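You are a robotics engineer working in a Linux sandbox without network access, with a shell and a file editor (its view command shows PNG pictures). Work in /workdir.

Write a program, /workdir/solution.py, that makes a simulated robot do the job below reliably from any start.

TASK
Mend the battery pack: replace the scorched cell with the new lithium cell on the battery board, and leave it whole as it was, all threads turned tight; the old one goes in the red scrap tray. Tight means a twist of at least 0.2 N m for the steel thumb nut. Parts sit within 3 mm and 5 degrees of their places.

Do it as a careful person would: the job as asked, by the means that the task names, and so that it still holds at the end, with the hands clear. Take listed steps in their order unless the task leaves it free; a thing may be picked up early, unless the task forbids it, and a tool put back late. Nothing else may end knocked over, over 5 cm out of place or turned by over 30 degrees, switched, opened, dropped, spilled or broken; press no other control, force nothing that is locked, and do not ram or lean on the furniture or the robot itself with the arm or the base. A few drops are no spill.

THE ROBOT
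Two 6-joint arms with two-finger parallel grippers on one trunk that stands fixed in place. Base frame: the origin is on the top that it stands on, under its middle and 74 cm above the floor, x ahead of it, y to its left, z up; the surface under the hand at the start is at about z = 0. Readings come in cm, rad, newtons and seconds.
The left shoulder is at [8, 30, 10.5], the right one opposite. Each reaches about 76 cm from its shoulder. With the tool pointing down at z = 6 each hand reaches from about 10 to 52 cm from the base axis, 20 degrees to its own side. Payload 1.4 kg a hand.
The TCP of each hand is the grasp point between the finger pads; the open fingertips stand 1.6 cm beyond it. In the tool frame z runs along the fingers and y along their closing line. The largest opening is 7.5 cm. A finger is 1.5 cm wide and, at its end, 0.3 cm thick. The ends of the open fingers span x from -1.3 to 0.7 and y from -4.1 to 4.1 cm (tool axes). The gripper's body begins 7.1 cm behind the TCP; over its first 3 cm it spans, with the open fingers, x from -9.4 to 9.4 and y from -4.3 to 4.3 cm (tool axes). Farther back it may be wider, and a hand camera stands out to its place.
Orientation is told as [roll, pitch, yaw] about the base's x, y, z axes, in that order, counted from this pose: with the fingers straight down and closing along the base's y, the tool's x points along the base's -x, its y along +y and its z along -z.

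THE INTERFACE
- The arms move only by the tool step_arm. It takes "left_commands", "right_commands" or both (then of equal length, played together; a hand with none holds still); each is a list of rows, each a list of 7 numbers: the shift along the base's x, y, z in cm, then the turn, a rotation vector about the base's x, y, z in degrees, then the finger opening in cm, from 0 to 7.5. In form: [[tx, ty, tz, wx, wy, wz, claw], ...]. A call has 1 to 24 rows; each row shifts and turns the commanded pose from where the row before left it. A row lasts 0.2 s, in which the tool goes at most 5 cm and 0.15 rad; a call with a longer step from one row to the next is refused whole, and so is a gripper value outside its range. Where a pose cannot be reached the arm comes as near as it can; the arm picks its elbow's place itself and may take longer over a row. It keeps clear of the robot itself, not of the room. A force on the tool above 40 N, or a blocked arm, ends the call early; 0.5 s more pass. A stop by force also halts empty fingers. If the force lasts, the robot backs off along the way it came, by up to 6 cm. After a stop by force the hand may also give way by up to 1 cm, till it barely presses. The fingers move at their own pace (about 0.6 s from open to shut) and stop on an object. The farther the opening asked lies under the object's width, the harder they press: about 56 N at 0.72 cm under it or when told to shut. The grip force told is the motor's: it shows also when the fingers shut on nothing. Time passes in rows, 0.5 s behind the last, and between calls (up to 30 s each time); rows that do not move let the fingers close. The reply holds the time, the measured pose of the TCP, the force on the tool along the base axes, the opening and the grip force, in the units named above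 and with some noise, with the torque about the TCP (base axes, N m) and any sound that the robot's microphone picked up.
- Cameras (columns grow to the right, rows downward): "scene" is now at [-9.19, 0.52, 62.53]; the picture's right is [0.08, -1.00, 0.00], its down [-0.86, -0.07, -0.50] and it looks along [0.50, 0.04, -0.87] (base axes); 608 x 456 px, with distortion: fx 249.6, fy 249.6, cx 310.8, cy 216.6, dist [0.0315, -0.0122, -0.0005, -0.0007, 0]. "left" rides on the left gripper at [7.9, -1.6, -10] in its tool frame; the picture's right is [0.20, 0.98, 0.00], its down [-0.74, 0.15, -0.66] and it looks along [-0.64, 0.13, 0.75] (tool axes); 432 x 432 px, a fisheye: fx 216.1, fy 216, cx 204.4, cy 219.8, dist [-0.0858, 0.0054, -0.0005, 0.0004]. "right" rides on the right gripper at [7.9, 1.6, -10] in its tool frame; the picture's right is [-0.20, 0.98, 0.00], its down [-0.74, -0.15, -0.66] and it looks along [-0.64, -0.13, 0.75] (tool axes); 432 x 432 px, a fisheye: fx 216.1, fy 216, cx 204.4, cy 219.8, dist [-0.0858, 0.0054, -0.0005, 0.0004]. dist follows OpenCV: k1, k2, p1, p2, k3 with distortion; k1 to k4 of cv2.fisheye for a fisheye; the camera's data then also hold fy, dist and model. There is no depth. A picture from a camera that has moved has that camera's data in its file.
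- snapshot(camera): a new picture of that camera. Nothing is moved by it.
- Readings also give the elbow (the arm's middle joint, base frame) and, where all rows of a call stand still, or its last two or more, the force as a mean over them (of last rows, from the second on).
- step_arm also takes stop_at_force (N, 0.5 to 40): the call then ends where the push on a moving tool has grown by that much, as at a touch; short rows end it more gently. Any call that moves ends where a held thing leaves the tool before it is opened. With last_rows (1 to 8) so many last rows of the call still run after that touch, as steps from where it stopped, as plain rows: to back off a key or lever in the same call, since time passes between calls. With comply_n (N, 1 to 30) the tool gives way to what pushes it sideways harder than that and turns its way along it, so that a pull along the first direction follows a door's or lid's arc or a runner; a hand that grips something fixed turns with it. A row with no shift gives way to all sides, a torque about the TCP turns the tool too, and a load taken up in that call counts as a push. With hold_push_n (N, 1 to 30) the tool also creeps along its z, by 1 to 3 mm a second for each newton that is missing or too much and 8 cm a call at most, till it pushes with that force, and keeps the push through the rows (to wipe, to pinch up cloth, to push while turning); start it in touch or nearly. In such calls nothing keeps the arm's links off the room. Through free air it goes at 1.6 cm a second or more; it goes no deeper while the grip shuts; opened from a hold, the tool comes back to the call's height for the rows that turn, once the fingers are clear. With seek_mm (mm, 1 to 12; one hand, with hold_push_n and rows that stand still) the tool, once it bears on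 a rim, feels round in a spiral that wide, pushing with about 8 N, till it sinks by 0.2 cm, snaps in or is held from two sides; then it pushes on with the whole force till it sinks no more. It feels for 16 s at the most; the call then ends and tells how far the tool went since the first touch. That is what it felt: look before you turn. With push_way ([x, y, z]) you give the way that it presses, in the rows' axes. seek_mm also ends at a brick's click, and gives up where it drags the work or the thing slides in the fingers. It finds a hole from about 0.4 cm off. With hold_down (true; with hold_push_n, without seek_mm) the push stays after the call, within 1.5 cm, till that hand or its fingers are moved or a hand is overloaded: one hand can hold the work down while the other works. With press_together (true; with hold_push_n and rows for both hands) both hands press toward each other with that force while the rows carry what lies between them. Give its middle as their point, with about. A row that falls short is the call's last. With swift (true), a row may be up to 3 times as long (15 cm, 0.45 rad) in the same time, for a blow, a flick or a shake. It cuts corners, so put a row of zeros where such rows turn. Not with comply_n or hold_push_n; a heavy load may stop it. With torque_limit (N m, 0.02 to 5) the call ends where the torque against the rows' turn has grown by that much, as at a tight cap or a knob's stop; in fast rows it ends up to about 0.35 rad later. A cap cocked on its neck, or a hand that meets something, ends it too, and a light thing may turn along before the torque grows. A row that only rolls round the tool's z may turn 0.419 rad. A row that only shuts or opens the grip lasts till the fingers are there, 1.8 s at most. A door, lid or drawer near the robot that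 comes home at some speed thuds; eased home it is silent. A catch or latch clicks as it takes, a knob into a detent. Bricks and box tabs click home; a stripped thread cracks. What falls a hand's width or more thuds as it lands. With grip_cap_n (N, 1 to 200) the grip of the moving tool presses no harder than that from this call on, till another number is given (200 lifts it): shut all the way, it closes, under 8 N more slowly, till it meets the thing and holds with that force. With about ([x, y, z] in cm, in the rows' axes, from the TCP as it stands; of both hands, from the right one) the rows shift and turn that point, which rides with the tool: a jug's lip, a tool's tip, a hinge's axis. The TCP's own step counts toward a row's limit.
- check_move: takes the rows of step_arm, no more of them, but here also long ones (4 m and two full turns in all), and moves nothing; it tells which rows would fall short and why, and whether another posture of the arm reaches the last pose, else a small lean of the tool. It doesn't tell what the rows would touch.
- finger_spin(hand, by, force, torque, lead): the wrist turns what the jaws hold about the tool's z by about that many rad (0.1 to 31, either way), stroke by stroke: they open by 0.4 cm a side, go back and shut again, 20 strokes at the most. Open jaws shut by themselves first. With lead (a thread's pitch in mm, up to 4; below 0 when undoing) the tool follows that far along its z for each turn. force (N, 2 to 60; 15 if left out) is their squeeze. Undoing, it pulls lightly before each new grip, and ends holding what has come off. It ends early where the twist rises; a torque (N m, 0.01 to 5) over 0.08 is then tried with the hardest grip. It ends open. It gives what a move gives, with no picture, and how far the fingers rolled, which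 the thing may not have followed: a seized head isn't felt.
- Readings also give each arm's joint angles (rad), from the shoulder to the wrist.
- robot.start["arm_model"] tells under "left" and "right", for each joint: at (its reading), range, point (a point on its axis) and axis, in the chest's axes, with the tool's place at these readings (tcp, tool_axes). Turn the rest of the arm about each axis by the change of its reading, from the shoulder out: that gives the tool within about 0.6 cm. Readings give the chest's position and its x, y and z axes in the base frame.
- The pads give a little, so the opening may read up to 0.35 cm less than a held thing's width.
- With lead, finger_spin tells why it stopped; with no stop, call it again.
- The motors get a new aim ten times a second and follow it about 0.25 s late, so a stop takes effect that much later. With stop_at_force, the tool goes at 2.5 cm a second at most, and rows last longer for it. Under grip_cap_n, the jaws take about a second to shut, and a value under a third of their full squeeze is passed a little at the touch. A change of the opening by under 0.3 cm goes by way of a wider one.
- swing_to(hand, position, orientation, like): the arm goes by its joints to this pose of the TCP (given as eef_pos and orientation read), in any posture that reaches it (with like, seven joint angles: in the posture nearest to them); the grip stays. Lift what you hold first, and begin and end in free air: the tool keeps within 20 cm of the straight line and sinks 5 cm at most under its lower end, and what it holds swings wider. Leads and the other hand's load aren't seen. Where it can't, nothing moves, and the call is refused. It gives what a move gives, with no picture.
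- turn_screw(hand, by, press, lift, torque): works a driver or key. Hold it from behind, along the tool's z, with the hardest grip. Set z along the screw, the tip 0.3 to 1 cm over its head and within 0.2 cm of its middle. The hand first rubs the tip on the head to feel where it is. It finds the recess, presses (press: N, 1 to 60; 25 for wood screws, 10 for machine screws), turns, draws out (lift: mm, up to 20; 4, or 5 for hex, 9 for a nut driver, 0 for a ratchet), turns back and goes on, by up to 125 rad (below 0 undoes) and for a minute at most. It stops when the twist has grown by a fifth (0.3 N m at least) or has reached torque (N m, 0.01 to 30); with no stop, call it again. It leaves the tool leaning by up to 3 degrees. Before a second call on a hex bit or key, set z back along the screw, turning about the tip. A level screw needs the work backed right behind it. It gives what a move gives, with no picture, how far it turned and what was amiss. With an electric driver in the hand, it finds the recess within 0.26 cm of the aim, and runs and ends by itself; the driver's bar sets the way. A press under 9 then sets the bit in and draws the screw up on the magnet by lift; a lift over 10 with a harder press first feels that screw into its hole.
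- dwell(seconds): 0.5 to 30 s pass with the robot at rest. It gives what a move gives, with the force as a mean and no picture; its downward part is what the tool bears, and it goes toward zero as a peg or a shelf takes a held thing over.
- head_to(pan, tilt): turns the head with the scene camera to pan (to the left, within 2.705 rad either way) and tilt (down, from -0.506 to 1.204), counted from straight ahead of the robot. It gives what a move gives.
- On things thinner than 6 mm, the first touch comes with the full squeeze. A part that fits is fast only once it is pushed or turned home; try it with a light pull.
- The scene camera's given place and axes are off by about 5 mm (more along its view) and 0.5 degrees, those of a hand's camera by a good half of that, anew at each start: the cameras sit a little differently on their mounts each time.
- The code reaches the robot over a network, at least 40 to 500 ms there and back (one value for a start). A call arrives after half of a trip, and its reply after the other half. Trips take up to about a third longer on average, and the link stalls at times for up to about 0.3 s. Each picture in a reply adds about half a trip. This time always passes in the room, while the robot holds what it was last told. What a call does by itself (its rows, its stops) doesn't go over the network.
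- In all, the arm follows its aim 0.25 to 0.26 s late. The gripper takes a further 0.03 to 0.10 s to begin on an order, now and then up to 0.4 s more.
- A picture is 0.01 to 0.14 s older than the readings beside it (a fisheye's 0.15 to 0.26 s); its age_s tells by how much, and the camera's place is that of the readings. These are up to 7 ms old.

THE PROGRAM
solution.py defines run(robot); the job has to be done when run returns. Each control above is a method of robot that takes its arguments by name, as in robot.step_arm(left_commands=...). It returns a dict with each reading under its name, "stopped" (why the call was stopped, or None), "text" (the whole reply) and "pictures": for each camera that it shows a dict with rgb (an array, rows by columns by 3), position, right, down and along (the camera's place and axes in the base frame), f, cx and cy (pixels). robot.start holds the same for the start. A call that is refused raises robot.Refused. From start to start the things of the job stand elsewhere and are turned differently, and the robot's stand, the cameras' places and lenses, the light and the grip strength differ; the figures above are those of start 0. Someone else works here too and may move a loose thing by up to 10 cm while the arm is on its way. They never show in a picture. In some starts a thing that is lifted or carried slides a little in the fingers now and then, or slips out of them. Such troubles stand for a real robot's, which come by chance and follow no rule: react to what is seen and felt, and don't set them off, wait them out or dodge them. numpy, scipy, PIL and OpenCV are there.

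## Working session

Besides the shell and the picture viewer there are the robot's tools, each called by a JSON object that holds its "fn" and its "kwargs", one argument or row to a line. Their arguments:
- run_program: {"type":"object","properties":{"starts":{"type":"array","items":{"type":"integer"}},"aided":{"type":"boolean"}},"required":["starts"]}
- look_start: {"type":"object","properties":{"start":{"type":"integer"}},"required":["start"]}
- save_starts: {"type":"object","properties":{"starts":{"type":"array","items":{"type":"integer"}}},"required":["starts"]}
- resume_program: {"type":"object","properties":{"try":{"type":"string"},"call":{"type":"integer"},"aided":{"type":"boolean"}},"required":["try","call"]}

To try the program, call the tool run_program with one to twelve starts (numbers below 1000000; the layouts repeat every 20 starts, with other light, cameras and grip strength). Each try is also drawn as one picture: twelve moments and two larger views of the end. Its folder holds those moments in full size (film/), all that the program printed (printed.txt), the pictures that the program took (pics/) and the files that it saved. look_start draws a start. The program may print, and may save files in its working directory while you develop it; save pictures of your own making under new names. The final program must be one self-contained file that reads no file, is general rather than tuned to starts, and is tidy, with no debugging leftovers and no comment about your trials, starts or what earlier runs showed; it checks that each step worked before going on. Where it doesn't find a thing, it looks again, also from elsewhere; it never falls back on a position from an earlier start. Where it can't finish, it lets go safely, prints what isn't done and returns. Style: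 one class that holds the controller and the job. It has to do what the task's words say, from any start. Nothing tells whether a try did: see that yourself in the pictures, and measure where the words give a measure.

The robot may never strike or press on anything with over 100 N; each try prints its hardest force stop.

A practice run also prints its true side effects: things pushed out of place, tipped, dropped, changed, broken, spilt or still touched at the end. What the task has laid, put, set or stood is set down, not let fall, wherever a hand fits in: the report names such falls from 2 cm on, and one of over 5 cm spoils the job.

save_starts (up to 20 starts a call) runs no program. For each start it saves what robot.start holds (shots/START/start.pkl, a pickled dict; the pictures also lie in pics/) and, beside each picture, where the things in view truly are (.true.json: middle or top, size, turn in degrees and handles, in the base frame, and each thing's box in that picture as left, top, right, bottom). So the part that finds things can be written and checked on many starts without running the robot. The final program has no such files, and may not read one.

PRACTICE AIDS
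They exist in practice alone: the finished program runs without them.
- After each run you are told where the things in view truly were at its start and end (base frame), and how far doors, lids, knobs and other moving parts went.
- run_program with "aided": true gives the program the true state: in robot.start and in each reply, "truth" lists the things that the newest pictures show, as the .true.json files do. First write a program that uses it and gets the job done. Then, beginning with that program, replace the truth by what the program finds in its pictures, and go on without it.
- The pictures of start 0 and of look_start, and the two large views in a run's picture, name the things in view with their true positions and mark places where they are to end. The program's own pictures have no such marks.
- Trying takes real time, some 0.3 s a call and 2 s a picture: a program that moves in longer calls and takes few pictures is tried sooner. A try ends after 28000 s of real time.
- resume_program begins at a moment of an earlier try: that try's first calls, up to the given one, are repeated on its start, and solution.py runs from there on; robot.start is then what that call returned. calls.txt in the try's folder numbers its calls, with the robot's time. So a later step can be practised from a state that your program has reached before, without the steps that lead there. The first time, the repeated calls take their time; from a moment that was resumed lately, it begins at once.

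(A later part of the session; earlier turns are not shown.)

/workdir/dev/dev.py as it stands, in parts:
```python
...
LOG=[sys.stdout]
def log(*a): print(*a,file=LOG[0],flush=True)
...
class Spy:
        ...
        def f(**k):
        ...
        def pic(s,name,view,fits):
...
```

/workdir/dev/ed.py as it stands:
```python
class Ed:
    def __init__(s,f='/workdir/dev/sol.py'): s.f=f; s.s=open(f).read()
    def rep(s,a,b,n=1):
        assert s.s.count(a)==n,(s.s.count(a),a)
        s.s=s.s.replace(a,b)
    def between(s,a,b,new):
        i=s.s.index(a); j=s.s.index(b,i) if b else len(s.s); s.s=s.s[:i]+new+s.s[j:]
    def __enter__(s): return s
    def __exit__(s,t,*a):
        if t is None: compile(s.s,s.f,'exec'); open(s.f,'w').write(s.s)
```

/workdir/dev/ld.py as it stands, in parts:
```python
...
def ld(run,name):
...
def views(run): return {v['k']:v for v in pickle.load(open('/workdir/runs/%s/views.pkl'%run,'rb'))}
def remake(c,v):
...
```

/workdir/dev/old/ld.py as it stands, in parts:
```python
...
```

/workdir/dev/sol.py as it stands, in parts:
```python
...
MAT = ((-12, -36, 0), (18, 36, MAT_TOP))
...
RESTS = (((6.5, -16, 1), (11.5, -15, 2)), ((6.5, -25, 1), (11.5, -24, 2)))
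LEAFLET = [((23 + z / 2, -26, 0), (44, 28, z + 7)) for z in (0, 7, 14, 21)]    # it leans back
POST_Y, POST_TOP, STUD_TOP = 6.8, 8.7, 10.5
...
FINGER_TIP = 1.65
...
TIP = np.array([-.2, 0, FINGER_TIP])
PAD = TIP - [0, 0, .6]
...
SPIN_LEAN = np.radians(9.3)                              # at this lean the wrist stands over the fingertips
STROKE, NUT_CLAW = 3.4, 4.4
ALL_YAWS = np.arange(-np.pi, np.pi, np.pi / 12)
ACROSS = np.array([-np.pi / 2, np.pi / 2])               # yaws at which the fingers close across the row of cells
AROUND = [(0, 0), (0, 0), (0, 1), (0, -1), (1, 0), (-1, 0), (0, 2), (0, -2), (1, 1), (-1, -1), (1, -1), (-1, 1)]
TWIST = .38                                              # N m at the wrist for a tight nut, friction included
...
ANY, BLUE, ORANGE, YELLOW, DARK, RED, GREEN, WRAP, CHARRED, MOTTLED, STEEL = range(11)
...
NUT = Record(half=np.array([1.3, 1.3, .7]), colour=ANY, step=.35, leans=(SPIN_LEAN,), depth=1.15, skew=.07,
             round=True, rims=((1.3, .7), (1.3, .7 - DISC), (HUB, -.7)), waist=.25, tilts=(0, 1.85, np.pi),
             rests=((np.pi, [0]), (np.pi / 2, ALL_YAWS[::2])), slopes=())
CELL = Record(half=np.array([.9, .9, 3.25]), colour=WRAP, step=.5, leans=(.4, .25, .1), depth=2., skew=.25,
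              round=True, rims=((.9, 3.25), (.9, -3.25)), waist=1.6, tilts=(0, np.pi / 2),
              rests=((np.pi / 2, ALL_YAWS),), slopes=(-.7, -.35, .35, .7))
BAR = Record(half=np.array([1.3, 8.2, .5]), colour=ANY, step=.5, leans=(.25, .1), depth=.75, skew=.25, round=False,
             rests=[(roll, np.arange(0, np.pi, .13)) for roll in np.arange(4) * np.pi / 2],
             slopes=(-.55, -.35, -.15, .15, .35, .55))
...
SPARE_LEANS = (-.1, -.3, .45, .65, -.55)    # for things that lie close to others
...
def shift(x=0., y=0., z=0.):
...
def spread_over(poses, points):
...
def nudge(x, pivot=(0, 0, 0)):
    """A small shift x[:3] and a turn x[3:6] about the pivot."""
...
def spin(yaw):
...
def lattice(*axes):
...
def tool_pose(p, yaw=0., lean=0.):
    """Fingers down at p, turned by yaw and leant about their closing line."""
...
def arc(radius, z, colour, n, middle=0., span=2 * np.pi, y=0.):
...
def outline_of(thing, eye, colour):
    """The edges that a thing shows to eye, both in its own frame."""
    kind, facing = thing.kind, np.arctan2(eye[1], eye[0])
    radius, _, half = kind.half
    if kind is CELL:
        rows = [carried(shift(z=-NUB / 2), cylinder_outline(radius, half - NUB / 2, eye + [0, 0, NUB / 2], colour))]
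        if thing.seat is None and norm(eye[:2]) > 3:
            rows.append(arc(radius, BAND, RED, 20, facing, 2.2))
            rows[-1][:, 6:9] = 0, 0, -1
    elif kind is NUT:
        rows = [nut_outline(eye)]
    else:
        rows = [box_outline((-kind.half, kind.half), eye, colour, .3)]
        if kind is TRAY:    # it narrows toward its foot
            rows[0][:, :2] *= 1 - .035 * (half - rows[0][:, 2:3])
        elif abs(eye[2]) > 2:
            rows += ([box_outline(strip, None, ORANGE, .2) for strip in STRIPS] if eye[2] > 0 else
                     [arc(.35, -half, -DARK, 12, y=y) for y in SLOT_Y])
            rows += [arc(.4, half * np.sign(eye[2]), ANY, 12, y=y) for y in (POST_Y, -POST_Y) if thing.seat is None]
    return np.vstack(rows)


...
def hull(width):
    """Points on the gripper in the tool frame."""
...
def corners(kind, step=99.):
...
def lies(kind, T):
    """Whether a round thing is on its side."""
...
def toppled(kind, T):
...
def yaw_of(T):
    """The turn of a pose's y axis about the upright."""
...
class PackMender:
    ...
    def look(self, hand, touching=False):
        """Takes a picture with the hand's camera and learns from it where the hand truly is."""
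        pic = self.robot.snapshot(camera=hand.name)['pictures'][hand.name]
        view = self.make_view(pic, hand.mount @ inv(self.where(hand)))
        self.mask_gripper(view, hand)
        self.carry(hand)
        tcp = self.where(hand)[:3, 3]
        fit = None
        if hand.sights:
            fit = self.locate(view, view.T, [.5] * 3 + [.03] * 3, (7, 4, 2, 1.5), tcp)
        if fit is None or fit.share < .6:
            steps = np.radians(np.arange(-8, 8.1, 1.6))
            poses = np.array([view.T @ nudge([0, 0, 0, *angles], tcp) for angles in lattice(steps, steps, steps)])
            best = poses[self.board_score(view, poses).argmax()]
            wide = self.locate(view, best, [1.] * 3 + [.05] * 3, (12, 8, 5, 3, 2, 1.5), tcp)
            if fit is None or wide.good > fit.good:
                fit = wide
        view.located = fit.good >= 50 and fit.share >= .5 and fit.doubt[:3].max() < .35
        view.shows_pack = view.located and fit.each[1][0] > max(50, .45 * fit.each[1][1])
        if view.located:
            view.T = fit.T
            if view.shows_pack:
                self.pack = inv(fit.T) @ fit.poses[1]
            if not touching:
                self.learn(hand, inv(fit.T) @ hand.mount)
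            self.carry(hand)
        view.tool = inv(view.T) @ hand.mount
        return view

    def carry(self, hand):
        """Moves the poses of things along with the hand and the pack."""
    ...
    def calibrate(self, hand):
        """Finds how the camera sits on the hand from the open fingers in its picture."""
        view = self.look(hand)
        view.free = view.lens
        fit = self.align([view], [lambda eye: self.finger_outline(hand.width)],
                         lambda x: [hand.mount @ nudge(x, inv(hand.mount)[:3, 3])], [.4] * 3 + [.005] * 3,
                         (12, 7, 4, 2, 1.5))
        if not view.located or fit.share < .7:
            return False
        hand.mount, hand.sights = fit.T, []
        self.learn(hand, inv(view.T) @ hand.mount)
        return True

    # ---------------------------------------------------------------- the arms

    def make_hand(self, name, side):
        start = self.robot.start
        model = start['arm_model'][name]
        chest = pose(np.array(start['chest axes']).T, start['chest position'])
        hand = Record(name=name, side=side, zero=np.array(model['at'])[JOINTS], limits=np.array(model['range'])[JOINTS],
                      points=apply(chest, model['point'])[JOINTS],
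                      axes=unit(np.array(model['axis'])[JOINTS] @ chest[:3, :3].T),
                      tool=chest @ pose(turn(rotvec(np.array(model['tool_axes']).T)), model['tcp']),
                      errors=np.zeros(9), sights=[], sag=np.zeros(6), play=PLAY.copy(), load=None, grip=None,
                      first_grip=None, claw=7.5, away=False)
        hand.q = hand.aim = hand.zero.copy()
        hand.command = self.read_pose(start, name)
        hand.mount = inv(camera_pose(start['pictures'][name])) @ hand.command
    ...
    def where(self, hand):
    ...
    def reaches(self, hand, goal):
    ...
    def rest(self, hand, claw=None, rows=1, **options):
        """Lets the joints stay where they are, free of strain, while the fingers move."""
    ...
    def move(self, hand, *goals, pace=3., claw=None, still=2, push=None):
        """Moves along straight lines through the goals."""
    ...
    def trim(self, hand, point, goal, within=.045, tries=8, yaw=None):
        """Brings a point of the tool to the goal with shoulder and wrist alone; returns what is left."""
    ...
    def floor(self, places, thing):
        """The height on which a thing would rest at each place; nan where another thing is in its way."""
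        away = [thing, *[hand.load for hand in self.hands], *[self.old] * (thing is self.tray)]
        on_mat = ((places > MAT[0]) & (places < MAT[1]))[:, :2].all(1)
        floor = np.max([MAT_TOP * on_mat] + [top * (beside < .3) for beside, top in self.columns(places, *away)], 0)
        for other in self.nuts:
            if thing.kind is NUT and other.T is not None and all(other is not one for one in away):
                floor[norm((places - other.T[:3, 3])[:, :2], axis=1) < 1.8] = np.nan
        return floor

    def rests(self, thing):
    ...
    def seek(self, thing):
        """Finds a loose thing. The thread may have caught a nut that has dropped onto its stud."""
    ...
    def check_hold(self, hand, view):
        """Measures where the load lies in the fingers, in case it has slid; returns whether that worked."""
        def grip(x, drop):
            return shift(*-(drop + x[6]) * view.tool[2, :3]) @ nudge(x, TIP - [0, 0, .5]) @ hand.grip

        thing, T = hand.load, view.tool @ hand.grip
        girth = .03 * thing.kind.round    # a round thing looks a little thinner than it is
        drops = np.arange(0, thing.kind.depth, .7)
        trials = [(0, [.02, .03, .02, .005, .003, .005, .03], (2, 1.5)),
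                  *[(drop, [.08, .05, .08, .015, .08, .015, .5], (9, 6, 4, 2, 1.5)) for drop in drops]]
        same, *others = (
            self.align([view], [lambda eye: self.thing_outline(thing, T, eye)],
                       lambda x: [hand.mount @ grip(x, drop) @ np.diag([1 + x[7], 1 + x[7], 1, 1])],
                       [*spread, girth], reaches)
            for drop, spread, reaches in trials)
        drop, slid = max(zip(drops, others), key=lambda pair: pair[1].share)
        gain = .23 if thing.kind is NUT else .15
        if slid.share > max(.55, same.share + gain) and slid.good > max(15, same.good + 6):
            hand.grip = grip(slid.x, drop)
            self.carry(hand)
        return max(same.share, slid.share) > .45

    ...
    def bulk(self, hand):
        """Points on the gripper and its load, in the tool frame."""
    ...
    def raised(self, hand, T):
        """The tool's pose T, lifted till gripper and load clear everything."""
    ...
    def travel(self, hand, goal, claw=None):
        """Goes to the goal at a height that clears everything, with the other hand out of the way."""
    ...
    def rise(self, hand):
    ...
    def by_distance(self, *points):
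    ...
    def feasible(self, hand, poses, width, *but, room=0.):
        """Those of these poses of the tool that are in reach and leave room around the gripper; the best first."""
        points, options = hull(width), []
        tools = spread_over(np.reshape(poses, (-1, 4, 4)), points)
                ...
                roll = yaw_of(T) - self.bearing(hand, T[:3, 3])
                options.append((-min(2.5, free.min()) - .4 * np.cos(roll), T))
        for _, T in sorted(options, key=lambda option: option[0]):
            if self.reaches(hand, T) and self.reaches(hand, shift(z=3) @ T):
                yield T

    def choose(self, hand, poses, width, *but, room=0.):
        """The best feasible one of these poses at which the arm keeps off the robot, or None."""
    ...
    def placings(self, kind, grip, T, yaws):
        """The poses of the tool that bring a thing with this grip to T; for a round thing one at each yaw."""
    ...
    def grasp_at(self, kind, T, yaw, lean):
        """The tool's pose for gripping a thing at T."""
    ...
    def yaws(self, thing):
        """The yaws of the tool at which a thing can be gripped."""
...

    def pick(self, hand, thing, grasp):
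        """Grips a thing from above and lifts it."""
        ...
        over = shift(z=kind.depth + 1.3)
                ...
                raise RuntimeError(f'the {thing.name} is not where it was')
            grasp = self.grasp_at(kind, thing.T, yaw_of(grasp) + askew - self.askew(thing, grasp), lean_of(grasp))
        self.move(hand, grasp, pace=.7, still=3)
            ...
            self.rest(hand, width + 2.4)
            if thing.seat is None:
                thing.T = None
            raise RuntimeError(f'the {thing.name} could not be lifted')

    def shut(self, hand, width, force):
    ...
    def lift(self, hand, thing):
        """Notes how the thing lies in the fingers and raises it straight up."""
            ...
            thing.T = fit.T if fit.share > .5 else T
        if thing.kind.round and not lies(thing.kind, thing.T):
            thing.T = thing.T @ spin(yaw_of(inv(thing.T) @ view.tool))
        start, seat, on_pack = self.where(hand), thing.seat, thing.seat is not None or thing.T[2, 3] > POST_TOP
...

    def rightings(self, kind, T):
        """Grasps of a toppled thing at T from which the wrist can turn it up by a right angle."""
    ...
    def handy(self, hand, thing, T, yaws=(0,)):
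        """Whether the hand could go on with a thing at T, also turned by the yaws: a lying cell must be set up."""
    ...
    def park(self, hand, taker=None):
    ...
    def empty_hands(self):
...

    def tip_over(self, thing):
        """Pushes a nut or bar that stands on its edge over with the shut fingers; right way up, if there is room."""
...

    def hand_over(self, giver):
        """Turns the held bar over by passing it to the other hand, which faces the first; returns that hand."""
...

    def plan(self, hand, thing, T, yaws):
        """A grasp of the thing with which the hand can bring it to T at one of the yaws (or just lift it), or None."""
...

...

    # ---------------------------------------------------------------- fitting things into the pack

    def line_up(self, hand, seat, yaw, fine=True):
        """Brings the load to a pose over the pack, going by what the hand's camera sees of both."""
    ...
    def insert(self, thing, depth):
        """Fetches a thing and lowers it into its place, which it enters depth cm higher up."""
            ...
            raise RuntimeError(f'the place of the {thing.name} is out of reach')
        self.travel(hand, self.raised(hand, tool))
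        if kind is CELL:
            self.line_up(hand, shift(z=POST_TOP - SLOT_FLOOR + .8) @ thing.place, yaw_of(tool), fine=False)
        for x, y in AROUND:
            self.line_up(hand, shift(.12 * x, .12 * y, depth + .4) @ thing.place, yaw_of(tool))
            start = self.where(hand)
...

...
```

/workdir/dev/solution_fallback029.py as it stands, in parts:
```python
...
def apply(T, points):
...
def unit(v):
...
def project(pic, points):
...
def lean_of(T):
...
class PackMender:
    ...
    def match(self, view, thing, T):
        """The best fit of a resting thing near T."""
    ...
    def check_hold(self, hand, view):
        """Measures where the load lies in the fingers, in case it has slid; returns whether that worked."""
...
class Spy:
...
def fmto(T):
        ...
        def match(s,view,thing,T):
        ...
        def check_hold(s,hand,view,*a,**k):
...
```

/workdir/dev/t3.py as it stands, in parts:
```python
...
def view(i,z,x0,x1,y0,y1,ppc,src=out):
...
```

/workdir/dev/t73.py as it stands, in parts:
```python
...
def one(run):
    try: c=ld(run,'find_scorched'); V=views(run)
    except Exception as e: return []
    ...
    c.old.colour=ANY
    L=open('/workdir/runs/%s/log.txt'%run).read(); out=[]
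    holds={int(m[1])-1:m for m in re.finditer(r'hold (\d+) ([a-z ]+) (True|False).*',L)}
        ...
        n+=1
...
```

```bash
cd /workdir/dev; cat t73.py; cat > t75.py <<'E'
from ld import *
import glob,re
LOG[0]=open(os.devnull,'w')
for d in sorted(glob.glob('/workdir/runs/030_start*')):
    run=d.split('/')[-1]; c=ld(run,'find_scorched'); V=views(run); L=open(d+'/log.txt').read().split('\n')
    for l in L:
        m=re.match(r'   hold (\d+) (new|scorched) cell',l)
        if not m: continue
        v=V[int(m.group(1))-1]; h,view=remake(c,v)
        eye=unit(inv(h.mount@h.grip)[:3,3]); ang=np.degrees(np.arccos(abs(eye[2])))
        if ang>25 and 'd [0. 0. 0.]' in l: continue
        old=h.grip; T0=view.tool@old; c.check_hold(h,view)
        t=min([t for t in v['truth'] if 'cell' in t['name'] and 'holder' not in t['name']],key=lambda t:norm(np.array(t['centre'])-c.H-T0[:3,3]))
        print(run[-2:],m.group(1),'ang %.0f'%ang,'err0',(T0[:3,3]-t['centre']+c.H).round(1),'tilt0 %.0f true %s'%(np.degrees(np.arccos(T0[2,2])),t['tilt']),'CH' if h.grip is not old else '  ',[(int(f.good),round(f.share,2),round(np.degrees(f.x[4])),round(np.degrees(f.doubt[4]),1),round(f.x[6],2)) for f in c.fits[:3]].__repr__().replace('np.float64','').replace(' ','').replace('((','(').replace('),(',' ').replace('(','').replace(')',''))
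E
python3 t75.py | head -70
```

```text
# hold regression: python3 t73.py cell|nut|bar [every]
from ld import *
import re,glob,collections
from multiprocessing import Pool
LOG[0]=open(os.devnull,'w')
P=M.PackMender; what=sys.argv[1]; every=int(sys.argv[2]) if len(sys.argv)>2 else 1
def one(run):
    try: c=ld(run,'find_scorched'); V=views(run)
    except Exception as e: return []
    for t in c.things: t.colour=t.kind.colour
    c.old.colour=ANY
    L=open('/workdir/runs/%s/log.txt'%run).read(); out=[]
    holds={int(m[1])-1:m for m in re.finditer(r'hold (\d+) ([a-z ]+) (True|False).*',L)}
    first=None; last=None; c.carry=lambda h:None; n=0
    for k,v in V.items():
        if v['hand'] is None: continue
        if v['load'] is None: first=None; continue
        if first is None: first=v['grip']; n=0
        if k not in holds or what not in v['load'] or not v['located']: continue
        n+=1
        if n>7 or (n-1)%every: continue
        h,view=remake(c,v); T=view.tool@first; t=h.load; t.T=T
        for o in c.hands:
            if o is not h: o.load=None
        if v['truth']:
            key={'new cell':'lithium cell','scorched cell':'scorched','contact bar':'contact bar'}.get(t.name,'nut')
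            e=min([T[:3,3]-(np.array(x['centre'])-v['H']) for x in v['truth'] if key in x['name']] or [np.ones(3)],key=norm)
            if abs(e[2])>.35 or norm(e[:2])>.5: continue
        elif any(norm(np.array(m[1].split(),float))>.3 for m in re.finditer(r' d \[(.*?)\]',holds[k][0])) and run!='029_start111': continue
        if run=='029_start111' and 86<k<100: continue
        r=[]
        for up,tilt in ((0,0),(.55,0),(1.1,0),(.3,.1)):
            up*=min(1,t.kind.depth/1.3)
            h.grip=shift(*up*view.tool[2,:3])@nudge([0,0,0,0,tilt,0],PAD)@first; t.T=view.tool@h.grip
            ok=P.check_hold(c,h,view); d=gap(h.grip,first); foot=[0,0,-t.kind.half[2]]
            r.append((ok,norm(d[:3]),np.degrees(norm(d[3:])),norm((apply(view.tool@h.grip,foot)-apply(T,foot))[:2])))
        out.append((run,k,t.name,r))
    return out
runs=[d.split('/')[-1] for d in sorted(glob.glob('/workdir/runs/02[6789]_start*'))]
with Pool(2) as p: R=sum(p.map(one,runs),[])
A=np.array([r[3] for r in R],float); print(len(R))
for i,name in enumerate(('same','slid .55','slid 1.1','slid+tilt')):
    a=A[:,i]; print(name,'ok %.2f'%a[:,0].mean(),'pos>.3: %d >.5: %d'%((a[:,1]>.3).sum(),(a[:,1]>.5).sum()),'tilt>3: %d >5: %d'%((a[:,2]>3).sum(),(a[:,2]>5).sum()),'foot>.25: %d'%(a[:,3]>.25).sum(),'median',np.median(a[:,1:],0))
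for r in R:
    if r[3][0][1]>.3 or r[3][0][2]>3: print(r[:3],np.round(r[3][0][1:],2))
pickle.dump(R,open('/tmp/R_%s.pkl'%what,'wb'))
66 13 ang 53 err0 [ 0.1  0.  -0.1] tilt0 1 true 1 CH [44,0.76,0,0.2 0.01 54,0.93,-1,0.4 0.1 54,0.93,-1,0.4 -0.57]
66 28 ang 15 err0 [-0.   0.1 -0. ] tilt0 90 true 90    [7,0.18,0,0.2 -0.02 8,0.2,1,3.7 0.22 7,0.17,1,2.2 -0.37]
66 30 ang 15 err0 [ 0.   0.  -0.2] tilt0 0 true 0    [10,0.26,0,0.2 0.01 11,0.29,2,0.8 0.03 6,0.15,3,0.9 0.24]
66 75 ang 13 err0 [ 0.2 -0.1 -0.1] tilt0 90 true 90    [20,0.49,0,0.2 0.01 19,0.48,0,0.4 0.01 16,0.43,7,0.7 -0.24]
66 77 ang 13 err0 [-0. -0. -0.] tilt0 1 true 1    [9,0.22,0,0.2 -0.0 9,0.22,0,3.7 -0.03 3,0.07,2,4.1 0.25]
66 86 ang 54 err0 [ 0.  -0.1  0. ] tilt0 0 true 0 CH [44,0.75,0,0.2 0.0 54,0.92,-2,0.4 0.06 53,0.9,-2,0.4 -0.61]
66 125 ang 34 err0 [ 0.1  0.  -0.3] tilt0 90 true 93 CH [23,0.62,0,0.2 0.01 33,0.92,-2,0.4 -0.07 33,0.92,-2,0.4 -0.74]
66 134 ang 14 err0 [ 0.2  0.  -0.1] tilt0 90 true 90    [20,0.53,0,0.2 0.0 25,0.66,1,0.3 0.01 19,0.56,8,0.7 -0.47]
66 136 ang 14 err0 [-0.  -0.1  0.1] tilt0 1 true 1    [9,0.24,0,0.2 -0.0 9,0.23,1,3.6 -0.07 3,0.08,1,4.0 0.22]
66 149 ang 54 err0 [-0. -0.  0.] tilt0 0 true 0 CH [42,0.74,0,0.2 0.01 54,0.93,-2,0.4 0.04 55,0.95,-2,0.4 -0.63]
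66 160 ang 54 err0 [ 0.  -0.1  0. ] tilt0 0 true 0 CH [46,0.77,0,0.2 0.0 56,0.97,-2,0.4 0.05 54,0.92,-2,0.4 -0.61]
66 185 ang 14 err0 [ 0.1  0.  -0.1] tilt0 89 true 90 CH [8,0.22,0,0.2 0.0 21,0.66,12,0.8 0.34 22,0.65,11,0.8 -0.36]
66 187 ang 7 err0 [ 0.5 -0.3 -0.2] tilt0 1 true 12 CH [19,0.58,0,0.2 0.0 33,1.0,4,0.5 0.12 32,1.0,4,0.5 -0.35]
68 13 ang 54 err0 [0.  0.1 0. ] tilt0 1 true 1 CH [33,0.58,0,0.2 -0.0 44,0.76,-1,0.4 0.1 46,0.79,-1,0.4 -0.56]
68 27 ang 53 err0 [-0.2 -0.2 -0. ] tilt0 5 true 5 CH [39,0.68,0,0.2 0.01 51,0.89,-2,0.5 0.18 51,0.89,-2,0.5 -0.49]
68 40 ang 54 err0 [ 0.   0.1 -0. ] tilt0 1 true 1 CH [41,0.71,0,0.2 -0.0 51,0.86,-1,0.4 0.08 51,0.86,-1,0.4 -0.58]
68 76 ang 14 err0 [-0.1 -0.1  0.1] tilt0 90 true 90    [12,0.34,0,0.2 -0.01 19,0.48,4,0.9 0.4 18,0.46,4,1.0 -0.27]
68 78 ang 14 err0 [-0.  0.  0.] tilt0 1 true 1    [9,0.26,0,0.2 0.0 9,0.25,0,3.5 0.07 3,0.08,2,3.9 0.22]
68 91 ang 54 err0 [ 0.  0. -0.] tilt0 0 true 1 CH [41,0.72,0,0.2 -0.0 50,0.86,-1,0.4 0.08 51,0.88,-1,0.4 -0.59]
68 102 ang 54 err0 [ 0.1  0.  -0. ] tilt0 0 true 0 CH [37,0.67,0,0.2 -0.0 48,0.86,-1,0.5 0.11 48,0.86,-1,0.4 -0.57]
69 252 ang 14 err0 [ 0.   0.1 -0. ] tilt0 90 true 90 CH [10,0.28,0,0.2 0.0 17,0.52,10,1.7 0.29 22,0.65,12,0.8 -0.36]
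69 254 ang 7 err0 [ 0.5 -0.3 -0.2] tilt0 1 true 13 CH [9,0.26,0,0.2 0.0 38,0.97,3,0.6 0.07 29,0.78,3,0.7 -0.34]
70 13 ang 55 err0 [ 0.1  0.1 -0. ] tilt0 0 true 0 CH [41,0.72,0,0.2 0.01 53,0.91,-1,0.4 0.08 54,0.93,0,0.4 -0.58]
70 27 ang 54 err0 [ 0.1  0.1 -0.1] tilt0 0 true 0 CH [38,0.66,0,0.2 -0.01 51,0.89,-1,0.4 0.09 50,0.88,-1,0.4 -0.57]
70 77 ang 54 err0 [0.1 0.1 0. ] tilt0 1 true 1 CH [44,0.75,0,0.2 0.0 53,0.9,-1,0.4 0.17 54,0.92,-1,0.4 -0.51]
70 88 ang 54 err0 [-0.  0. -0.] tilt0 1 true 1 CH [45,0.78,0,0.2 0.0 56,0.95,-1,0.4 0.16 56,0.95,-1,0.4 -0.51]
70 103 ang 55 err0 [ 0.1  0.1 -0. ] tilt0 0 true 0 CH [40,0.7,0,0.2 -0.01 50,0.89,-2,0.5 -0.02 45,0.8,-2,0.5 -0.67]
70 114 ang 55 err0 [0. 0. 0.] tilt0 0 true 0    [42,0.75,0,0.2 -0.0 52,0.9,-1,0.4 0.15 52,0.9,-1,0.4 -0.52]
70 128 ang 18 err0 [-0.1  0.   0.1] tilt0 0 true 0    [33,0.77,0,0.2 0.01 33,0.75,0,0.3 -0.0 32,0.73,0,0.4 -0.62]
70 130 ang 18 err0 [-0.   0.  -0.1] tilt0 1 true 0    [28,0.64,0,0.2 0.0 28,0.64,-1,1.4 -0.0 28,0.64,-1,1.3 -0.61]
70 143 ang 55 err0 [ 0.   0.1 -0. ] tilt0 0 true 0 CH [44,0.76,0,0.2 -0.01 53,0.93,-1,0.4 0.15 53,0.93,-1,0.4 -0.53]
70 179 ang 54 err0 [-0. -0.  0.] tilt0 1 true 1 CH [42,0.74,0,0.2 -0.0 54,0.9,-1,0.4 0.14 54,0.9,-1,0.4 -0.53]
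70 204 ang 54 err0 [0.1 0.1 0. ] tilt0 1 true 1 CH [44,0.76,0,0.2 -0.0 53,0.91,-1,0.4 0.15 54,0.92,-1,0.4 -0.53]
70 218 ang 55 err0 [ 0.   0.  -0.1] tilt0 0 true 1 CH [42,0.78,0,0.2 -0.0 52,0.95,-1,0.4 0.15 51,0.93,-1,0.4 -0.53]
70 229 ang 54 err0 [-0.  0. -0.] tilt0 0 true 1 CH [42,0.71,0,0.2 0.0 56,0.95,-1,0.4 0.13 57,0.97,-1,0.4 -0.54]
70 254 ang 55 err0 [-0. -0.  0.] tilt0 0 true 1 CH [41,0.73,0,0.2 0.0 51,0.88,-1,0.4 0.12 52,0.9,-1,0.4 -0.55]
70 268 ang 55 err0 [0.  0.1 0. ] tilt0 1 true 1 CH [45,0.78,0,0.2 -0.0 54,0.93,-1,0.4 0.15 54,0.93,-1,0.4 -0.53]
70 279 ang 54 err0 [ 0.  0. -0.] tilt0 1 true 1 CH [45,0.79,0,0.2 -0.0 55,0.95,-1,0.4 0.15 55,0.95,-1,0.4 -0.52]
71 121 ang 29 err0 [ 0.4  0.1 -0.6] tilt0 89 true 99 CH [26,0.72,0,0.2 -0.02 33,0.92,-1,0.4 -0.07 12,0.26,-5,0.5 0.39]
72 13 ang 54 err0 [ 0.1  0.1 -0.1] tilt0 1 true 1 CH [35,0.65,0,0.2 0.01 54,0.95,-1,0.4 0.18 54,0.95,-1,0.4 -0.5]
72 31 ang 28 err0 [-0.2  0.1  0.4] tilt0 115 true 117 CH [9,0.18,0,0.2 0.0 36,0.73,4,0.5 0.21 17,0.29,-6,1.0 -0.21]
72 33 ang 24 err0 [ 0.  -0.4  0.2] tilt0 90 true 87    [27,0.56,0,0.2 0.0 27,0.56,0,0.7 0.0 5,0.08,5,1.4 0.08]
72 44 ang 12 err0 [ 0.1  0.1 -0.1] tilt0 89 true 89 CH [8,0.22,0,0.2 0.01 28,0.82,9,0.3 0.26 29,0.85,9,0.4 -0.42]
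72 46 ang 6 err0 [ 0.4  0.3 -0.2] tilt0 1 true 10 CH [17,0.5,0,0.2 0.0 26,1.0,4,0.8 0.15 27,1.0,3,0.6 -0.2]
72 55 ang 54 err0 [0.1 0.1 0. ] tilt0 1 true 1 CH [46,0.82,0,0.2 -0.01 54,0.96,-1,0.4 0.12 55,0.98,-1,0.4 -0.55]
72 66 ang 53 err0 [-0.   0.1 -0. ] tilt0 0 true 0 CH [42,0.76,0,0.2 0.01 53,0.96,-1,0.4 0.09 54,0.98,-1,0.4 -0.59]
72 80 ang 52 err0 [ 0.   0.  -0.1] tilt0 0 true 0 CH [43,0.73,0,0.2 0.02 53,0.9,-1,0.4 0.1 54,0.89,-1,0.4 -0.57]
72 91 ang 53 err0 [ 0.1  0.2 -0. ] tilt0 0 true 0 CH [43,0.74,0,0.2 0.0 54,0.92,-1,0.4 0.13 54,0.92,-1,0.4 -0.55]
72 105 ang 53 err0 [ 0.2  0.2 -0. ] tilt0 0 true 1 CH [40,0.73,0,0.2 -0.0 54,0.92,-1,0.4 0.14 52,0.88,-1,0.4 -0.53]
72 116 ang 53 err0 [ 0.1  0.1 -0.1] tilt0 1 true 1 CH [41,0.72,0,0.2 0.0 53,0.91,-1,0.4 0.12 54,0.92,-1,0.4 -0.55]
72 141 ang 53 err0 [ 0.1  0.1 -0. ] tilt0 0 true 0 CH [39,0.7,0,0.2 0.0 53,0.9,-1,0.4 0.13 53,0.9,-1,0.4 -0.55]
74 13 ang 52 err0 [ 0.2  0.  -0.1] tilt0 0 true 0 CH [45,0.75,0,0.2 0.01 56,0.93,-2,0.4 0.03 56,0.93,-2,0.4 -0.64]
74 27 ang 39 err0 [ 0.9  0.3 -0.5] tilt0 90 true 79 CH [15,0.25,0,0.2 -0.0 35,0.58,-2,1.0 -0.25 21,0.29,-2,3.2 0.13]
74 40 ang 14 err0 [ 0.   0.1 -0.1] tilt0 90 true 90    [14,0.36,0,0.2 -0.03 14,0.39,0,0.5 -0.08 16,0.47,10,0.9 -0.35]
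74 42 ang 14 err0 [ 0.1  0.  -0.1] tilt0 1 true 1    [10,0.26,0,0.2 0.01 11,0.26,1,3.6 0.12 3,0.08,3,4.0 0.39]
74 51 ang 53 err0 [-0.  -0.2 -0.1] tilt0 0 true 0 CH [43,0.7,0,0.2 0.01 54,0.93,-2,0.4 -0.03 49,0.74,-10,0.6 0.13]
74 89 ang 12 err0 [-0.3 -0.3  0.1] tilt0 87 true 89 CH [4,0.15,0,0.2 0.01 22,0.71,11,0.4 0.42 8,0.19,1,1.2 0.08]
74 91 ang 6 err0 [ 0.4 -0.5  0.3] tilt0 1 true 14    [29,0.88,0,0.1 0.0 30,0.97,0,0.4 0.44 32,1.0,0,0.4 -0.05]
74 104 ang 53 err0 [ 0.1 -0.1 -0. ] tilt0 0 true 0 CH [42,0.69,0,0.2 0.0 50,0.85,-1,0.4 0.09 51,0.86,-1,0.4 -0.58]
74 115 ang 53 err0 [ 0.1 -0.  -0. ] tilt0 0 true 0    [44,0.77,0,0.2 0.0 51,0.91,-1,0.4 0.07 51,0.91,-1,0.4 -0.6]
76 28 ang 15 err0 [-0.  -0.2 -0.1] tilt0 89 true 89    [13,0.35,0,0.2 -0.01 20,0.41,6,0.7 0.35 14,0.29,1,1.5 -0.11]
76 30 ang 15 err0 [ 0.   0.  -0.2] tilt0 1 true 2    [10,0.27,0,0.2 -0.0 11,0.29,0,3.6 -0.07 5,0.13,0,3.7 0.21]
76 43 ang 54 err0 [0.1 0.1 0. ] tilt0 0 true 1 CH [43,0.74,0,0.2 0.02 55,0.96,-1,0.4 0.12 55,0.96,-1,0.4 -0.56]
76 54 ang 54 err0 [ 0.1 -0.   0. ] tilt0 0 true 1 CH [39,0.67,0,0.2 0.0 53,0.91,-1,0.4 0.12 53,0.91,-1,0.4 -0.56]
76 78 ang 54 err0 [ 0.   0.1 -0. ] tilt0 0 true 0 CH [39,0.67,0,0.2 0.02 54,0.92,-1,0.4 0.11 54,0.92,-1,0.4 -0.57]
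76 105 ang 11 err0 [-0.3 -0.4  0.1] tilt0 87 true 89 CH [7,0.26,0,0.2 0.0 8,0.22,-5,1.4 -0.1 28,0.7,11,0.3 -0.17]
76 107 ang 7 err0 [ 0.6 -0.5  0.4] tilt0 1 true 14    [27,0.73,0,0.2 0.0 30,0.91,2,0.5 0.5 28,1.0,2,0.6 0.35]
76 120 ang 54 err0 [ 0.1 -0.1 -0.1] tilt0 0 true 1 CH [45,0.79,0,0.2 0.03 56,0.93,-1,0.4 0.09 57,0.95,-1,0.4 -0.58]
76 131 ang 54 err0 [ 0.1  0.  -0. ] tilt0 0 true 0 CH [45,0.76,0,0.2 0.02 57,0.93,-1,0.4 0.09 57,0.93,-1,0.4 -0.58]
76 158 ang 14 err0 [ 0.1  0.  -0. ] tilt0 90 true 90    [12,0.34,0,0.2 -0.02 12,0.34,0,3.6 -0.03 12,0.25,2,0.7 0.2]Exception ignored on flushing sys.stdout:
BrokenPipeError: [Errno 32] Broken pipe
```

```bash
cd /workdir/dev; cat > t76.py <<'E'
from ld import *
LOG[0]=open(os.devnull,'w')
ims=[]
for run,k in (('030_start66',185),('030_start66',28),('030_start72',44),('030_start74',42)):
    c=ld(run,'find_scorched'); v=views(run)[k-1]; h,view=remake(c,v); c.check_hold(h,view)
    u=project(view.pic,apply(h.mount@v['grip'],[0,0,3.1])); im=cv2.resize(view.pic['rgb'][:,:,::-1],None,fx=6,fy=6,interpolation=cv2.INTER_CUBIC)
    rows=c.fits[0].dbg[0]
    for p in project(view.pic,rows[:,:3]): cv2.circle(im,tuple(np.round((p+.5)*6-.5).astype(int).tolist()),1,(0,255,255),-1)
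    x,y=(u*6).astype(int); ims.append(im[y-160:y+160,x-160:x+160][::-1,::-1])
cv2.imwrite('/workdir/v/m.png',np.hstack(ims))
E
python3 t76.py
```

```text
(no output)
```

View /workdir/v/m.png

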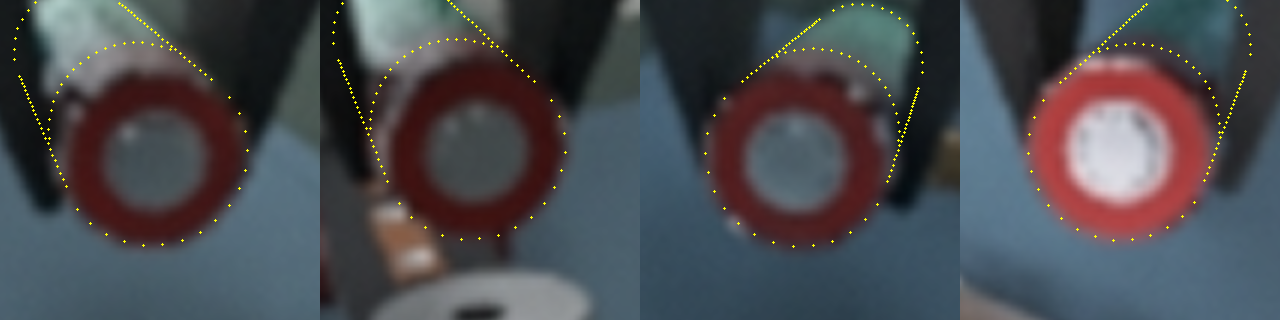

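```bash
cd /workdir/dev; cat > e28.py <<'E'
from ed import Ed
with Ed() as e:
    e.rep("LEAFLET = [((23 + z / 2, -26, 0), (44, 28, z + 7)) for z in (0, 7, 14, 21)]    # it leans back",
          "LEAFLET = [((x, -26, 0), (44, 28, z)) for x, z in ((23, 3), (24.5, 8), (27, 15), (30.5, 27))]    # it leans back")
    e.rep("""STROKE, NUT_CLAW = 3.4, 4.4
""", """STROKE, NUT_CLAW = 3.4, 4.4
WIDE, NARROW = 2.4, 1.3                                  # how much wider than a thing the fingers open
PASSING = 3.                                             # a cell lifted this far can pass between its neighbours
""")
    # holds
    e.between('        """Measures where the load lies in the fingers', '        def grip(x, drop):', '''        """Measures where the load lies in the fingers, in case it has slid. A cell seen end-on does not tell."""
''')
    e.rep("""        thing, T = hand.load, view.tool @ hand.grip
        girth""", """        thing, T = hand.load, view.tool @ hand.grip
        if thing.kind is CELL and abs(unit(inv(hand.mount @ hand.grip)[:3, 3])[2]) > .92:
            return
        girth""")
    e.rep("""            self.carry(hand)
        return max(same.share, slid.share) > .45
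""", """            self.carry(hand)
""")
    # nut look-alikes
    e.between("        for other in self.nuts:\n            if thing.kind is NUT", "        return floor\n", '''        if thing.kind is NUT:    # not on the other nut, nor on the holes of the loose bar, which look like one
            taken = [nut.T[:3, 3] for nut in self.nuts if nut.T is not None and all(nut is not one for one in away)]
            if self.bar.seat is None and self.bar.T is not None:
                taken += list(apply(self.bar.T, lattice([0], [POST_Y, -POST_Y], [0])))
            for p in taken:
                floor[norm((places - p)[:, :2], axis=1) < 1.8] = np.nan
''')
    e.rep("""                options.append((-min(2.5, free.min()) - .4 * np.cos(roll), T))
""", """                options.append((.05 * np.exp(-2 * free).sum() - min(2.5, free.min()) - .4 * np.cos(roll), T))
""")
    e.between("    def pick(self, hand, thing, grasp):", "            view = self.look(hand)\n            if thing.seat is not None and not", '''    def pick(self, hand, thing, grasp, claw):
        """Grips a thing from above and lifts it."""
        kind, askew, planned = thing.kind, self.askew(thing, grasp), thing.T[:3, 3]
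        over = shift(*(kind.depth + 1.3) * unit([0, 0, 1] - grasp[2, 1] * grasp[:3, 1]))
        self.travel(hand, self.raised(hand, over @ grasp), claw=claw)
        for near in (False, True):
            if near:
                self.move(hand, over @ grasp)
''')
    e.between("            grasp = self.grasp_at(kind, thing.T, yaw_of(grasp) + askew", "            if thing.seat is None:\n                thing.T = None\n            raise RuntimeError(f'the {thing.name} could not be lifted')", '''            grasp = shift(*thing.T[:3, 3]) @ spin(askew - self.askew(thing, grasp)) @ shift(*-planned) @ grasp
            planned = thing.T[:3, 3]
        self.move(hand, grasp, pace=.7, still=3)
        self.trim(hand, TIP, apply(grasp, TIP), .07, 4)
        if not (self.shut(hand, 2 * kind.half[0], 40) and self.lift(hand, thing)):
            self.rest(hand, claw)
''')
    e.rep("        if thing.kind.round and not lies(thing.kind, thing.T):\n", "        if thing.kind.round:\n")
    e.rep("""            return False
        self.rise(hand)
        self.check_hold(hand, self.look(hand))
        return True
""", """            return False
        if seat is not None and thing.kind is CELL:
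            tool = shift(z=PASSING) @ self.pack @ seat @ inv(hand.grip)
            self.move(hand, tool, shift(*self.way_out(hand, tool, self.tray.T)) @ tool, pace=1.)
        self.rise(hand)
        self.check_hold(hand, self.look(hand))
        return True

    def way_out(self, hand, tool, toward):
        \"\"\"The way out of the row for a cell that the tool holds over its slot: level if a side is free, else up.\"\"\"
        near_side = toward is not None and apply(inv(self.pack), toward[:3, 3])[0] < -2
        for side in (-1, 1) if near_side else (1, -1):
            way = 6.5 * side * self.pack[:3, 0]
            tools = np.array([shift(*share * way) @ tool for share in (.5, .75, 1)])
            if (self.room(spread_over(tools, self.bulk(hand)), hand.load).min() > .6
                    and self.choose(hand, tools[-1:], hand.width, hand.load) is not None):
                return way
        return np.array([0, 0, 9.])
""")
    e.between("    def tip_over(self, thing):", "    def hand_over(self, giver):", '''    def shove(self, thing, p, way, push=None):
        """Moves the shut fingertips from p along the way, bearing down if told; returns whether a hand could."""
        step, down = shift(*way), shift(z=-.45 * bool(push))
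        for lean, hand in product((.2, -.1, .5, -.35), self.by_distance(p)):
            starts = [tool_pose(p, yaw, lean) @ shift(*-TIP) for yaw in ALL_YAWS]
            starts = [T for T in starts if self.room(apply(step @ T, hull(0.)), thing).min() > .3]
            start = self.choose(hand, starts, 0., *[thing] * bool(push), room=.3)
            if start is not None and self.reaches(hand, step @ start):
                self.travel(hand, shift(z=2) @ start, claw=.3)
                self.look(hand)
                self.move(hand, start, pace=.7)
                self.trim(hand, TIP, p, .1, 3)
                self.move(hand, down @ start, push=push)
                self.move(hand, step @ down @ start, pace=.4, push=push)
                self.move(hand, shift(z=2) @ self.where(hand), pace=.5)
                return True
        return False

    def tip_over(self, thing):
        """Pushes a nut or bar that stands on its edge over; right way up, if there is room."""
        top, axis = thing.T[:3, 3] + [0, 0, .55], unit(thing.T[:3, 2] * [1, 1, 0])
        if not any(self.shove(thing, top - 2.4 * way, 3 * way) for way in (-axis, axis)):
            return self.drag(thing)
        self.seek(thing)

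    def drag(self, thing):
        """Drags a thing that cannot be gripped where it is into the open, with the fingertips on its top."""
        kind, T = thing.kind, thing.T
        ways = 6 * arc(1, 0, ANY, 16)[:, :3]
        points = apply(T, corners(kind, 2.) * .8) + [0, 0, .1]
        room = self.room(points + ways[:, None, None] * np.linspace(0, 1, 7)[:, None, None], thing)
        ends = T[:3, 3] + ways
        inside = np.minimum(ends - MAT[0], MAT[1] - ends)[:, :2].min(1)
        merit = room[:, -1].clip(0, 4).mean(1) + .5 * inside.clip(max=4) - 20 * (room < .05).mean((1, 2))
        face = abs(T[2, :3]).argmax()
        top = T[:3, 3] + [0, 0, kind.half[face] / (1 if lies(kind, T) else abs(T[2, face])) + .6]
        if not any(self.shove(thing, top, way, 4) for way in ways[np.argsort(-merit)[:2]]):
            raise RuntimeError(f'the {thing.name} is out of reach')
        thing.T = shift(*.6 * ways[merit.argmax()]) @ T
        self.seek(thing)

''')
    e.between("    def plan(self, hand, thing, T, yaws):", "    # ---------------------------------------------------------------- fitting things", '''    def grasps(self, thing, leans, skews=(0,)):
        """Groups of grasps of a thing, the better ones first."""
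        groups = [[self.grasp_at(thing.kind, thing.T, yaw + askew, lean) for yaw in self.yaws(thing)]
                  for askew, lean in product(skews, leans)]
        return groups if thing.kind.round else [[one] for group in groups for one in group]

    def cramped_grasps(self, cell, grasps):
        """Groups of grasps of a lying cell, made from these: all along it, and with the tool leant aside."""
        p, axis, groups = cell.T[:3, 3], cell.T[:3, 2], []
        for sides in ((0,), (-.2, .2), (-.35, .35)):
            rolls = [nudge([*along * axis, *side * axis], p) for along, side in product((0, -1.6, -3.2, 1), sides)]
            tools, ups = map(np.array, zip(*[(roll @ grasp, roll[:3, 2]) for roll, grasp in product(rolls, grasps)]))
            tips = spread_over(tools, lattice([-1, .6], [-1.8, 1.8], [FINGER_TIP])).reshape(-1, 3)
            rises = (self.floor(tips, cell) + .15 - tips[:, 2]).reshape(-1, 4).max(1).clip(0)
            groups.append([shift(*rise * up) @ tool for tool, up, rise in zip(tools, ups, rises) if rise < .5])
        return groups

    def plan(self, thing, T, yaws, takers):
        """A hand, a grasp and an opening with which one of the takers can bring a thing to T, or None."""
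        claw = 2 * thing.kind.half[0] + WIDE
        if abs(T[2, 2] - thing.T[2, 2]) < .01:
            for hand, group in product(takers, self.grasps(thing, thing.kind.leans)):
                grasp = self.choose(hand, group, claw, thing, room=.1)
                ends = [] if grasp is None else self.placings(thing.kind, inv(grasp) @ thing.T, T, yaws)
                if self.choose(hand, ends, claw, thing) is not None:
                    return hand, grasp, claw
        return None

    def plan_any(self, thing, room):
        """A hand, a grasp and an opening for just lifting a thing, with this room for the fingertips, or None."""
        kind, lying = thing.kind, lies(thing.kind, thing.T)
        groups = self.grasps(thing, kind.leans + SPARE_LEANS, (0, -.4, .4) if lying else (0,))
        cramped = self.cramped_grasps(thing, sum(groups, [])) if lying and kind is CELL else []
        if toppled(kind, thing.T):
            groups.insert(0, self.rightings(kind, thing.T))
        hands = sorted(self.by_distance(thing.T[:3, 3]), key=lambda hand: not self.handy(hand, thing, thing.T))
        for extra, some in ((WIDE, groups), (NARROW, groups), *[(NARROW, [group]) for group in cramped]):
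            for hand, group in product(hands, some):
                grasp = self.choose(hand, group, 2 * kind.half[0] + extra, thing, room=room)
                if grasp is not None:
                    return hand, grasp, 2 * kind.half[0] + extra
        return None

    def fetch(self, thing, T=None, yaws=ALL_YAWS, takers=None):
        """Picks a thing up with a hand that can bring it to T, if need be by way of the mat; returns that hand."""
        self.empty_hands()
        drags = 0
        for _ in range(10):
            if thing.T is None:
                self.seek(thing)
            if thing.kind is not CELL and abs(thing.T[2, 2]) < .5:
                self.tip_over(thing)
                continue
            hands = takers or self.by_distance(*[P[:3, 3] for P in (thing.T, T) if P is not None])
            direct = None if T is None else self.plan(thing, T, yaws, hands)
            plan = direct or self.plan_any(thing, .1)
            if plan is None and (drags > 1 or thing.kind is CELL):    # the fingertips may have to wedge in
                plan = self.plan_any(thing, 0.)
            if plan is None:
                drags += 1
                self.drag(thing)
                continue
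            hand, grasp, claw = plan
            self.pick(hand, thing, grasp, claw)
            if direct or T is None:
                return hand
            if thing.kind is BAR and thing.T[2, 2] < 0:
                hand = self.hand_over(hand)
            self.park(hand, (takers or self.by_distance(T[:3, 3]))[0])
        raise RuntimeError(f'the {thing.name} is out of reach')

''')
    e.between("        self.travel(hand, self.raised(hand, tool))\n        if kind is CELL:", "        for x, y in AROUND:\n", '''        if kind is CELL:
            low = shift(z=PASSING) @ tool
            way = self.way_out(hand, low, thing.T)
            self.travel(hand, shift(*way) @ low)
            self.line_up(hand, shift(*.5 * way @ self.pack[:3, :3]) @ shift(z=PASSING) @ thing.place, yaw_of(tool), False)
            self.move(hand, self.placings(CELL, hand.grip, shift(z=PASSING) @ self.pack @ thing.place, [yaw_of(tool)])[0],
                      pace=.5)
        else:
            self.travel(hand, self.raised(hand, tool))
''')
    e.rep("""            self.travel(hand, self.raised(hand, tool))
            view = self.look(hand)
            self.check_hold(hand, view)
            seen =""", """            self.travel(hand, shift(z=4.5) @ tool)
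            view = self.look(hand)
            self.check_hold(hand, view)
            seen =""")
E
python3 e28.py; grep -n "lean_of" sol.py; cat > t77.py <<'E'
from ld import *
LOG[0]=open(os.devnull,'w')
import time
for run,name,which in (('030_start69','t5','new'),('030_start73','t2','old'),('030_start74','t4','new'),('030_start75','t2','old'),('030_start77','t3','bar')):
    c=ld(run,name); c.passes=lambda *a:True; c.make_way=lambda h:None; t=getattr(c,which); print(run,fmto(t.T))
    for h in c.hands: h.q=h.zero.copy()
    for room in (.1,0):
        t0=time.time(); p=c.plan_any(t,room)
        if p: h,G,claw=p; print('  ',room,h.name,'lean %.2f side %.2f'%(np.arctan2(-G[2,0],-G[2,2]),G[2,1]),'askew %.2f'%c.askew(t,G),'pad',apply(inv(t.T)@G,PAD),claw,'free %.2f'%c.room(apply(G,hull(claw)),t).min(),'%.1fs'%(time.time()-t0)); break
        else: print('  ',room,None,'%.1fs'%(time.time()-t0))
E
python3 t77.py
```

```text
348:def lean_of(T):
030_start69 [ -3.24 -16.57   1.9 ] tilt [-21.8 -53. ] yaw -117.3
   0.1 right lean 0.25 side 0.00 askew 0.40 pad [-0.03 -0.   -1.6 ] 3.1 free 1.11 0.3s
030_start73 [-3.48 15.4   1.4 ] tilt [-36.5  43.5] yaw 67.6
   0.1 left lean 0.10 side 0.00 askew -0.40 pad [-0.41 -0.1   0.06] 3.1 free 0.69 0.2s
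030_start74 [-2.82 -5.91  3.3 ] tilt [ -5.4 -57. ] yaw -123.7
   0.1 None 0.4s
   0 None 0.4s
030_start75 [22.38  7.67  1.  ] tilt [  5.9 -56.9] yaw -32.1
   0.1 None 0.2s
   0 None 0.2s
030_start77 [ 5.9  -1.01  1.5 ] tilt [0. 0.] yaw 0.1
   0.1 None 0.1s
   0 None 0.1s
```

```bash
cd /workdir/dev; cat > t78.py <<'E'
from ld import *
LOG[0]=open(os.devnull,'w')
for run,name,which in (('030_start74','t4','new'),('030_start75','t2','old')):
  for off in (0,1):
    c=ld(run,name); c.passes=lambda *a:True; c.make_way=lambda h:None; t=getattr(c,which); print(run,fmto(t.T))
    if off:
        for x in (c.bar,*c.nuts): x.T=x.seat=None
    for h in c.hands: h.q=h.zero.copy()
    groups=c.grasps(t,CELL.leans+SPARE_LEANS,(0,-.4,.4))
    for g in c.cramped_grasps(t,sum(groups,[])):
        P=hull(3.1); 
        if not g: print('empty'); continue
        free=c.room(spread_over(np.array(g),P),t); body=free[:,P[:,2]<-1].min(1); i=np.argsort(-body)[:3]
        print(len(g),[('body %.2f tip %.2f lean %.2f'%(body[k],free[k].min(),lean_of(g[k])),P[P[:,2]<-1][free[k,P[:,2]<-1].argmin()].round(1).tolist(),[c.reaches(h,g[k]) for h in c.hands]) for k in i[:2]])
E
python3 t78.py | sed 's/np.False_/F/g; s/np.True_/T/g'
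```

```text
030_start74 [-2.82 -5.91  3.3 ] tilt [ -5.4 -57. ] yaw -123.7
18 [('body 1.70 tip 0.12 lean -0.55', [0.7, 1.6, -1.5], [F, F]), ('body 1.03 tip 0.15 lean -0.30', [0.7, 1.6, -1.5], [F, F])]
43 [('body 1.96 tip 0.11 lean -0.63', [0.7, 1.6, -1.5], [F, F]), ('body 1.62 tip 0.12 lean -0.47', [0.7, 1.6, -1.5], [F, F])]
50 [('body 1.65 tip 0.11 lean -0.41', [0.7, 1.6, -1.5], [F, F]), ('body 1.45 tip 0.15 lean -0.44', [0.7, 2.4, -1.5], [F, F])]
030_start74 [-2.82 -5.91  3.3 ] tilt [ -5.4 -57. ] yaw -123.7
126 [('body 2.20 tip 0.88 lean -0.30', [0.7, 1.6, -1.5], [F, F]), ('body 2.06 tip 1.00 lean -0.55', [-8.5, 3.8, -4.2], [F, F])]
255 [('body 2.44 tip 0.69 lean -0.38', [0.7, 2.4, -1.5], [F, F]), ('body 2.08 tip 0.74 lean -0.63', [-8.5, 3.8, -4.2], [F, F])]
263 [('body 2.63 tip 0.50 lean -0.44', [0.7, 2.4, -1.5], [F, F]), ('body 2.22 tip 0.45 lean 0.79', [-3.1, -2.4, -1.5], [F, T])]
030_start75 [22.38  7.67  1.  ] tilt [  5.9 -56.9] yaw -32.1
empty
empty
empty
030_start75 [22.38  7.67  1.  ] tilt [  5.9 -56.9] yaw -32.1
empty
empty
empty
```

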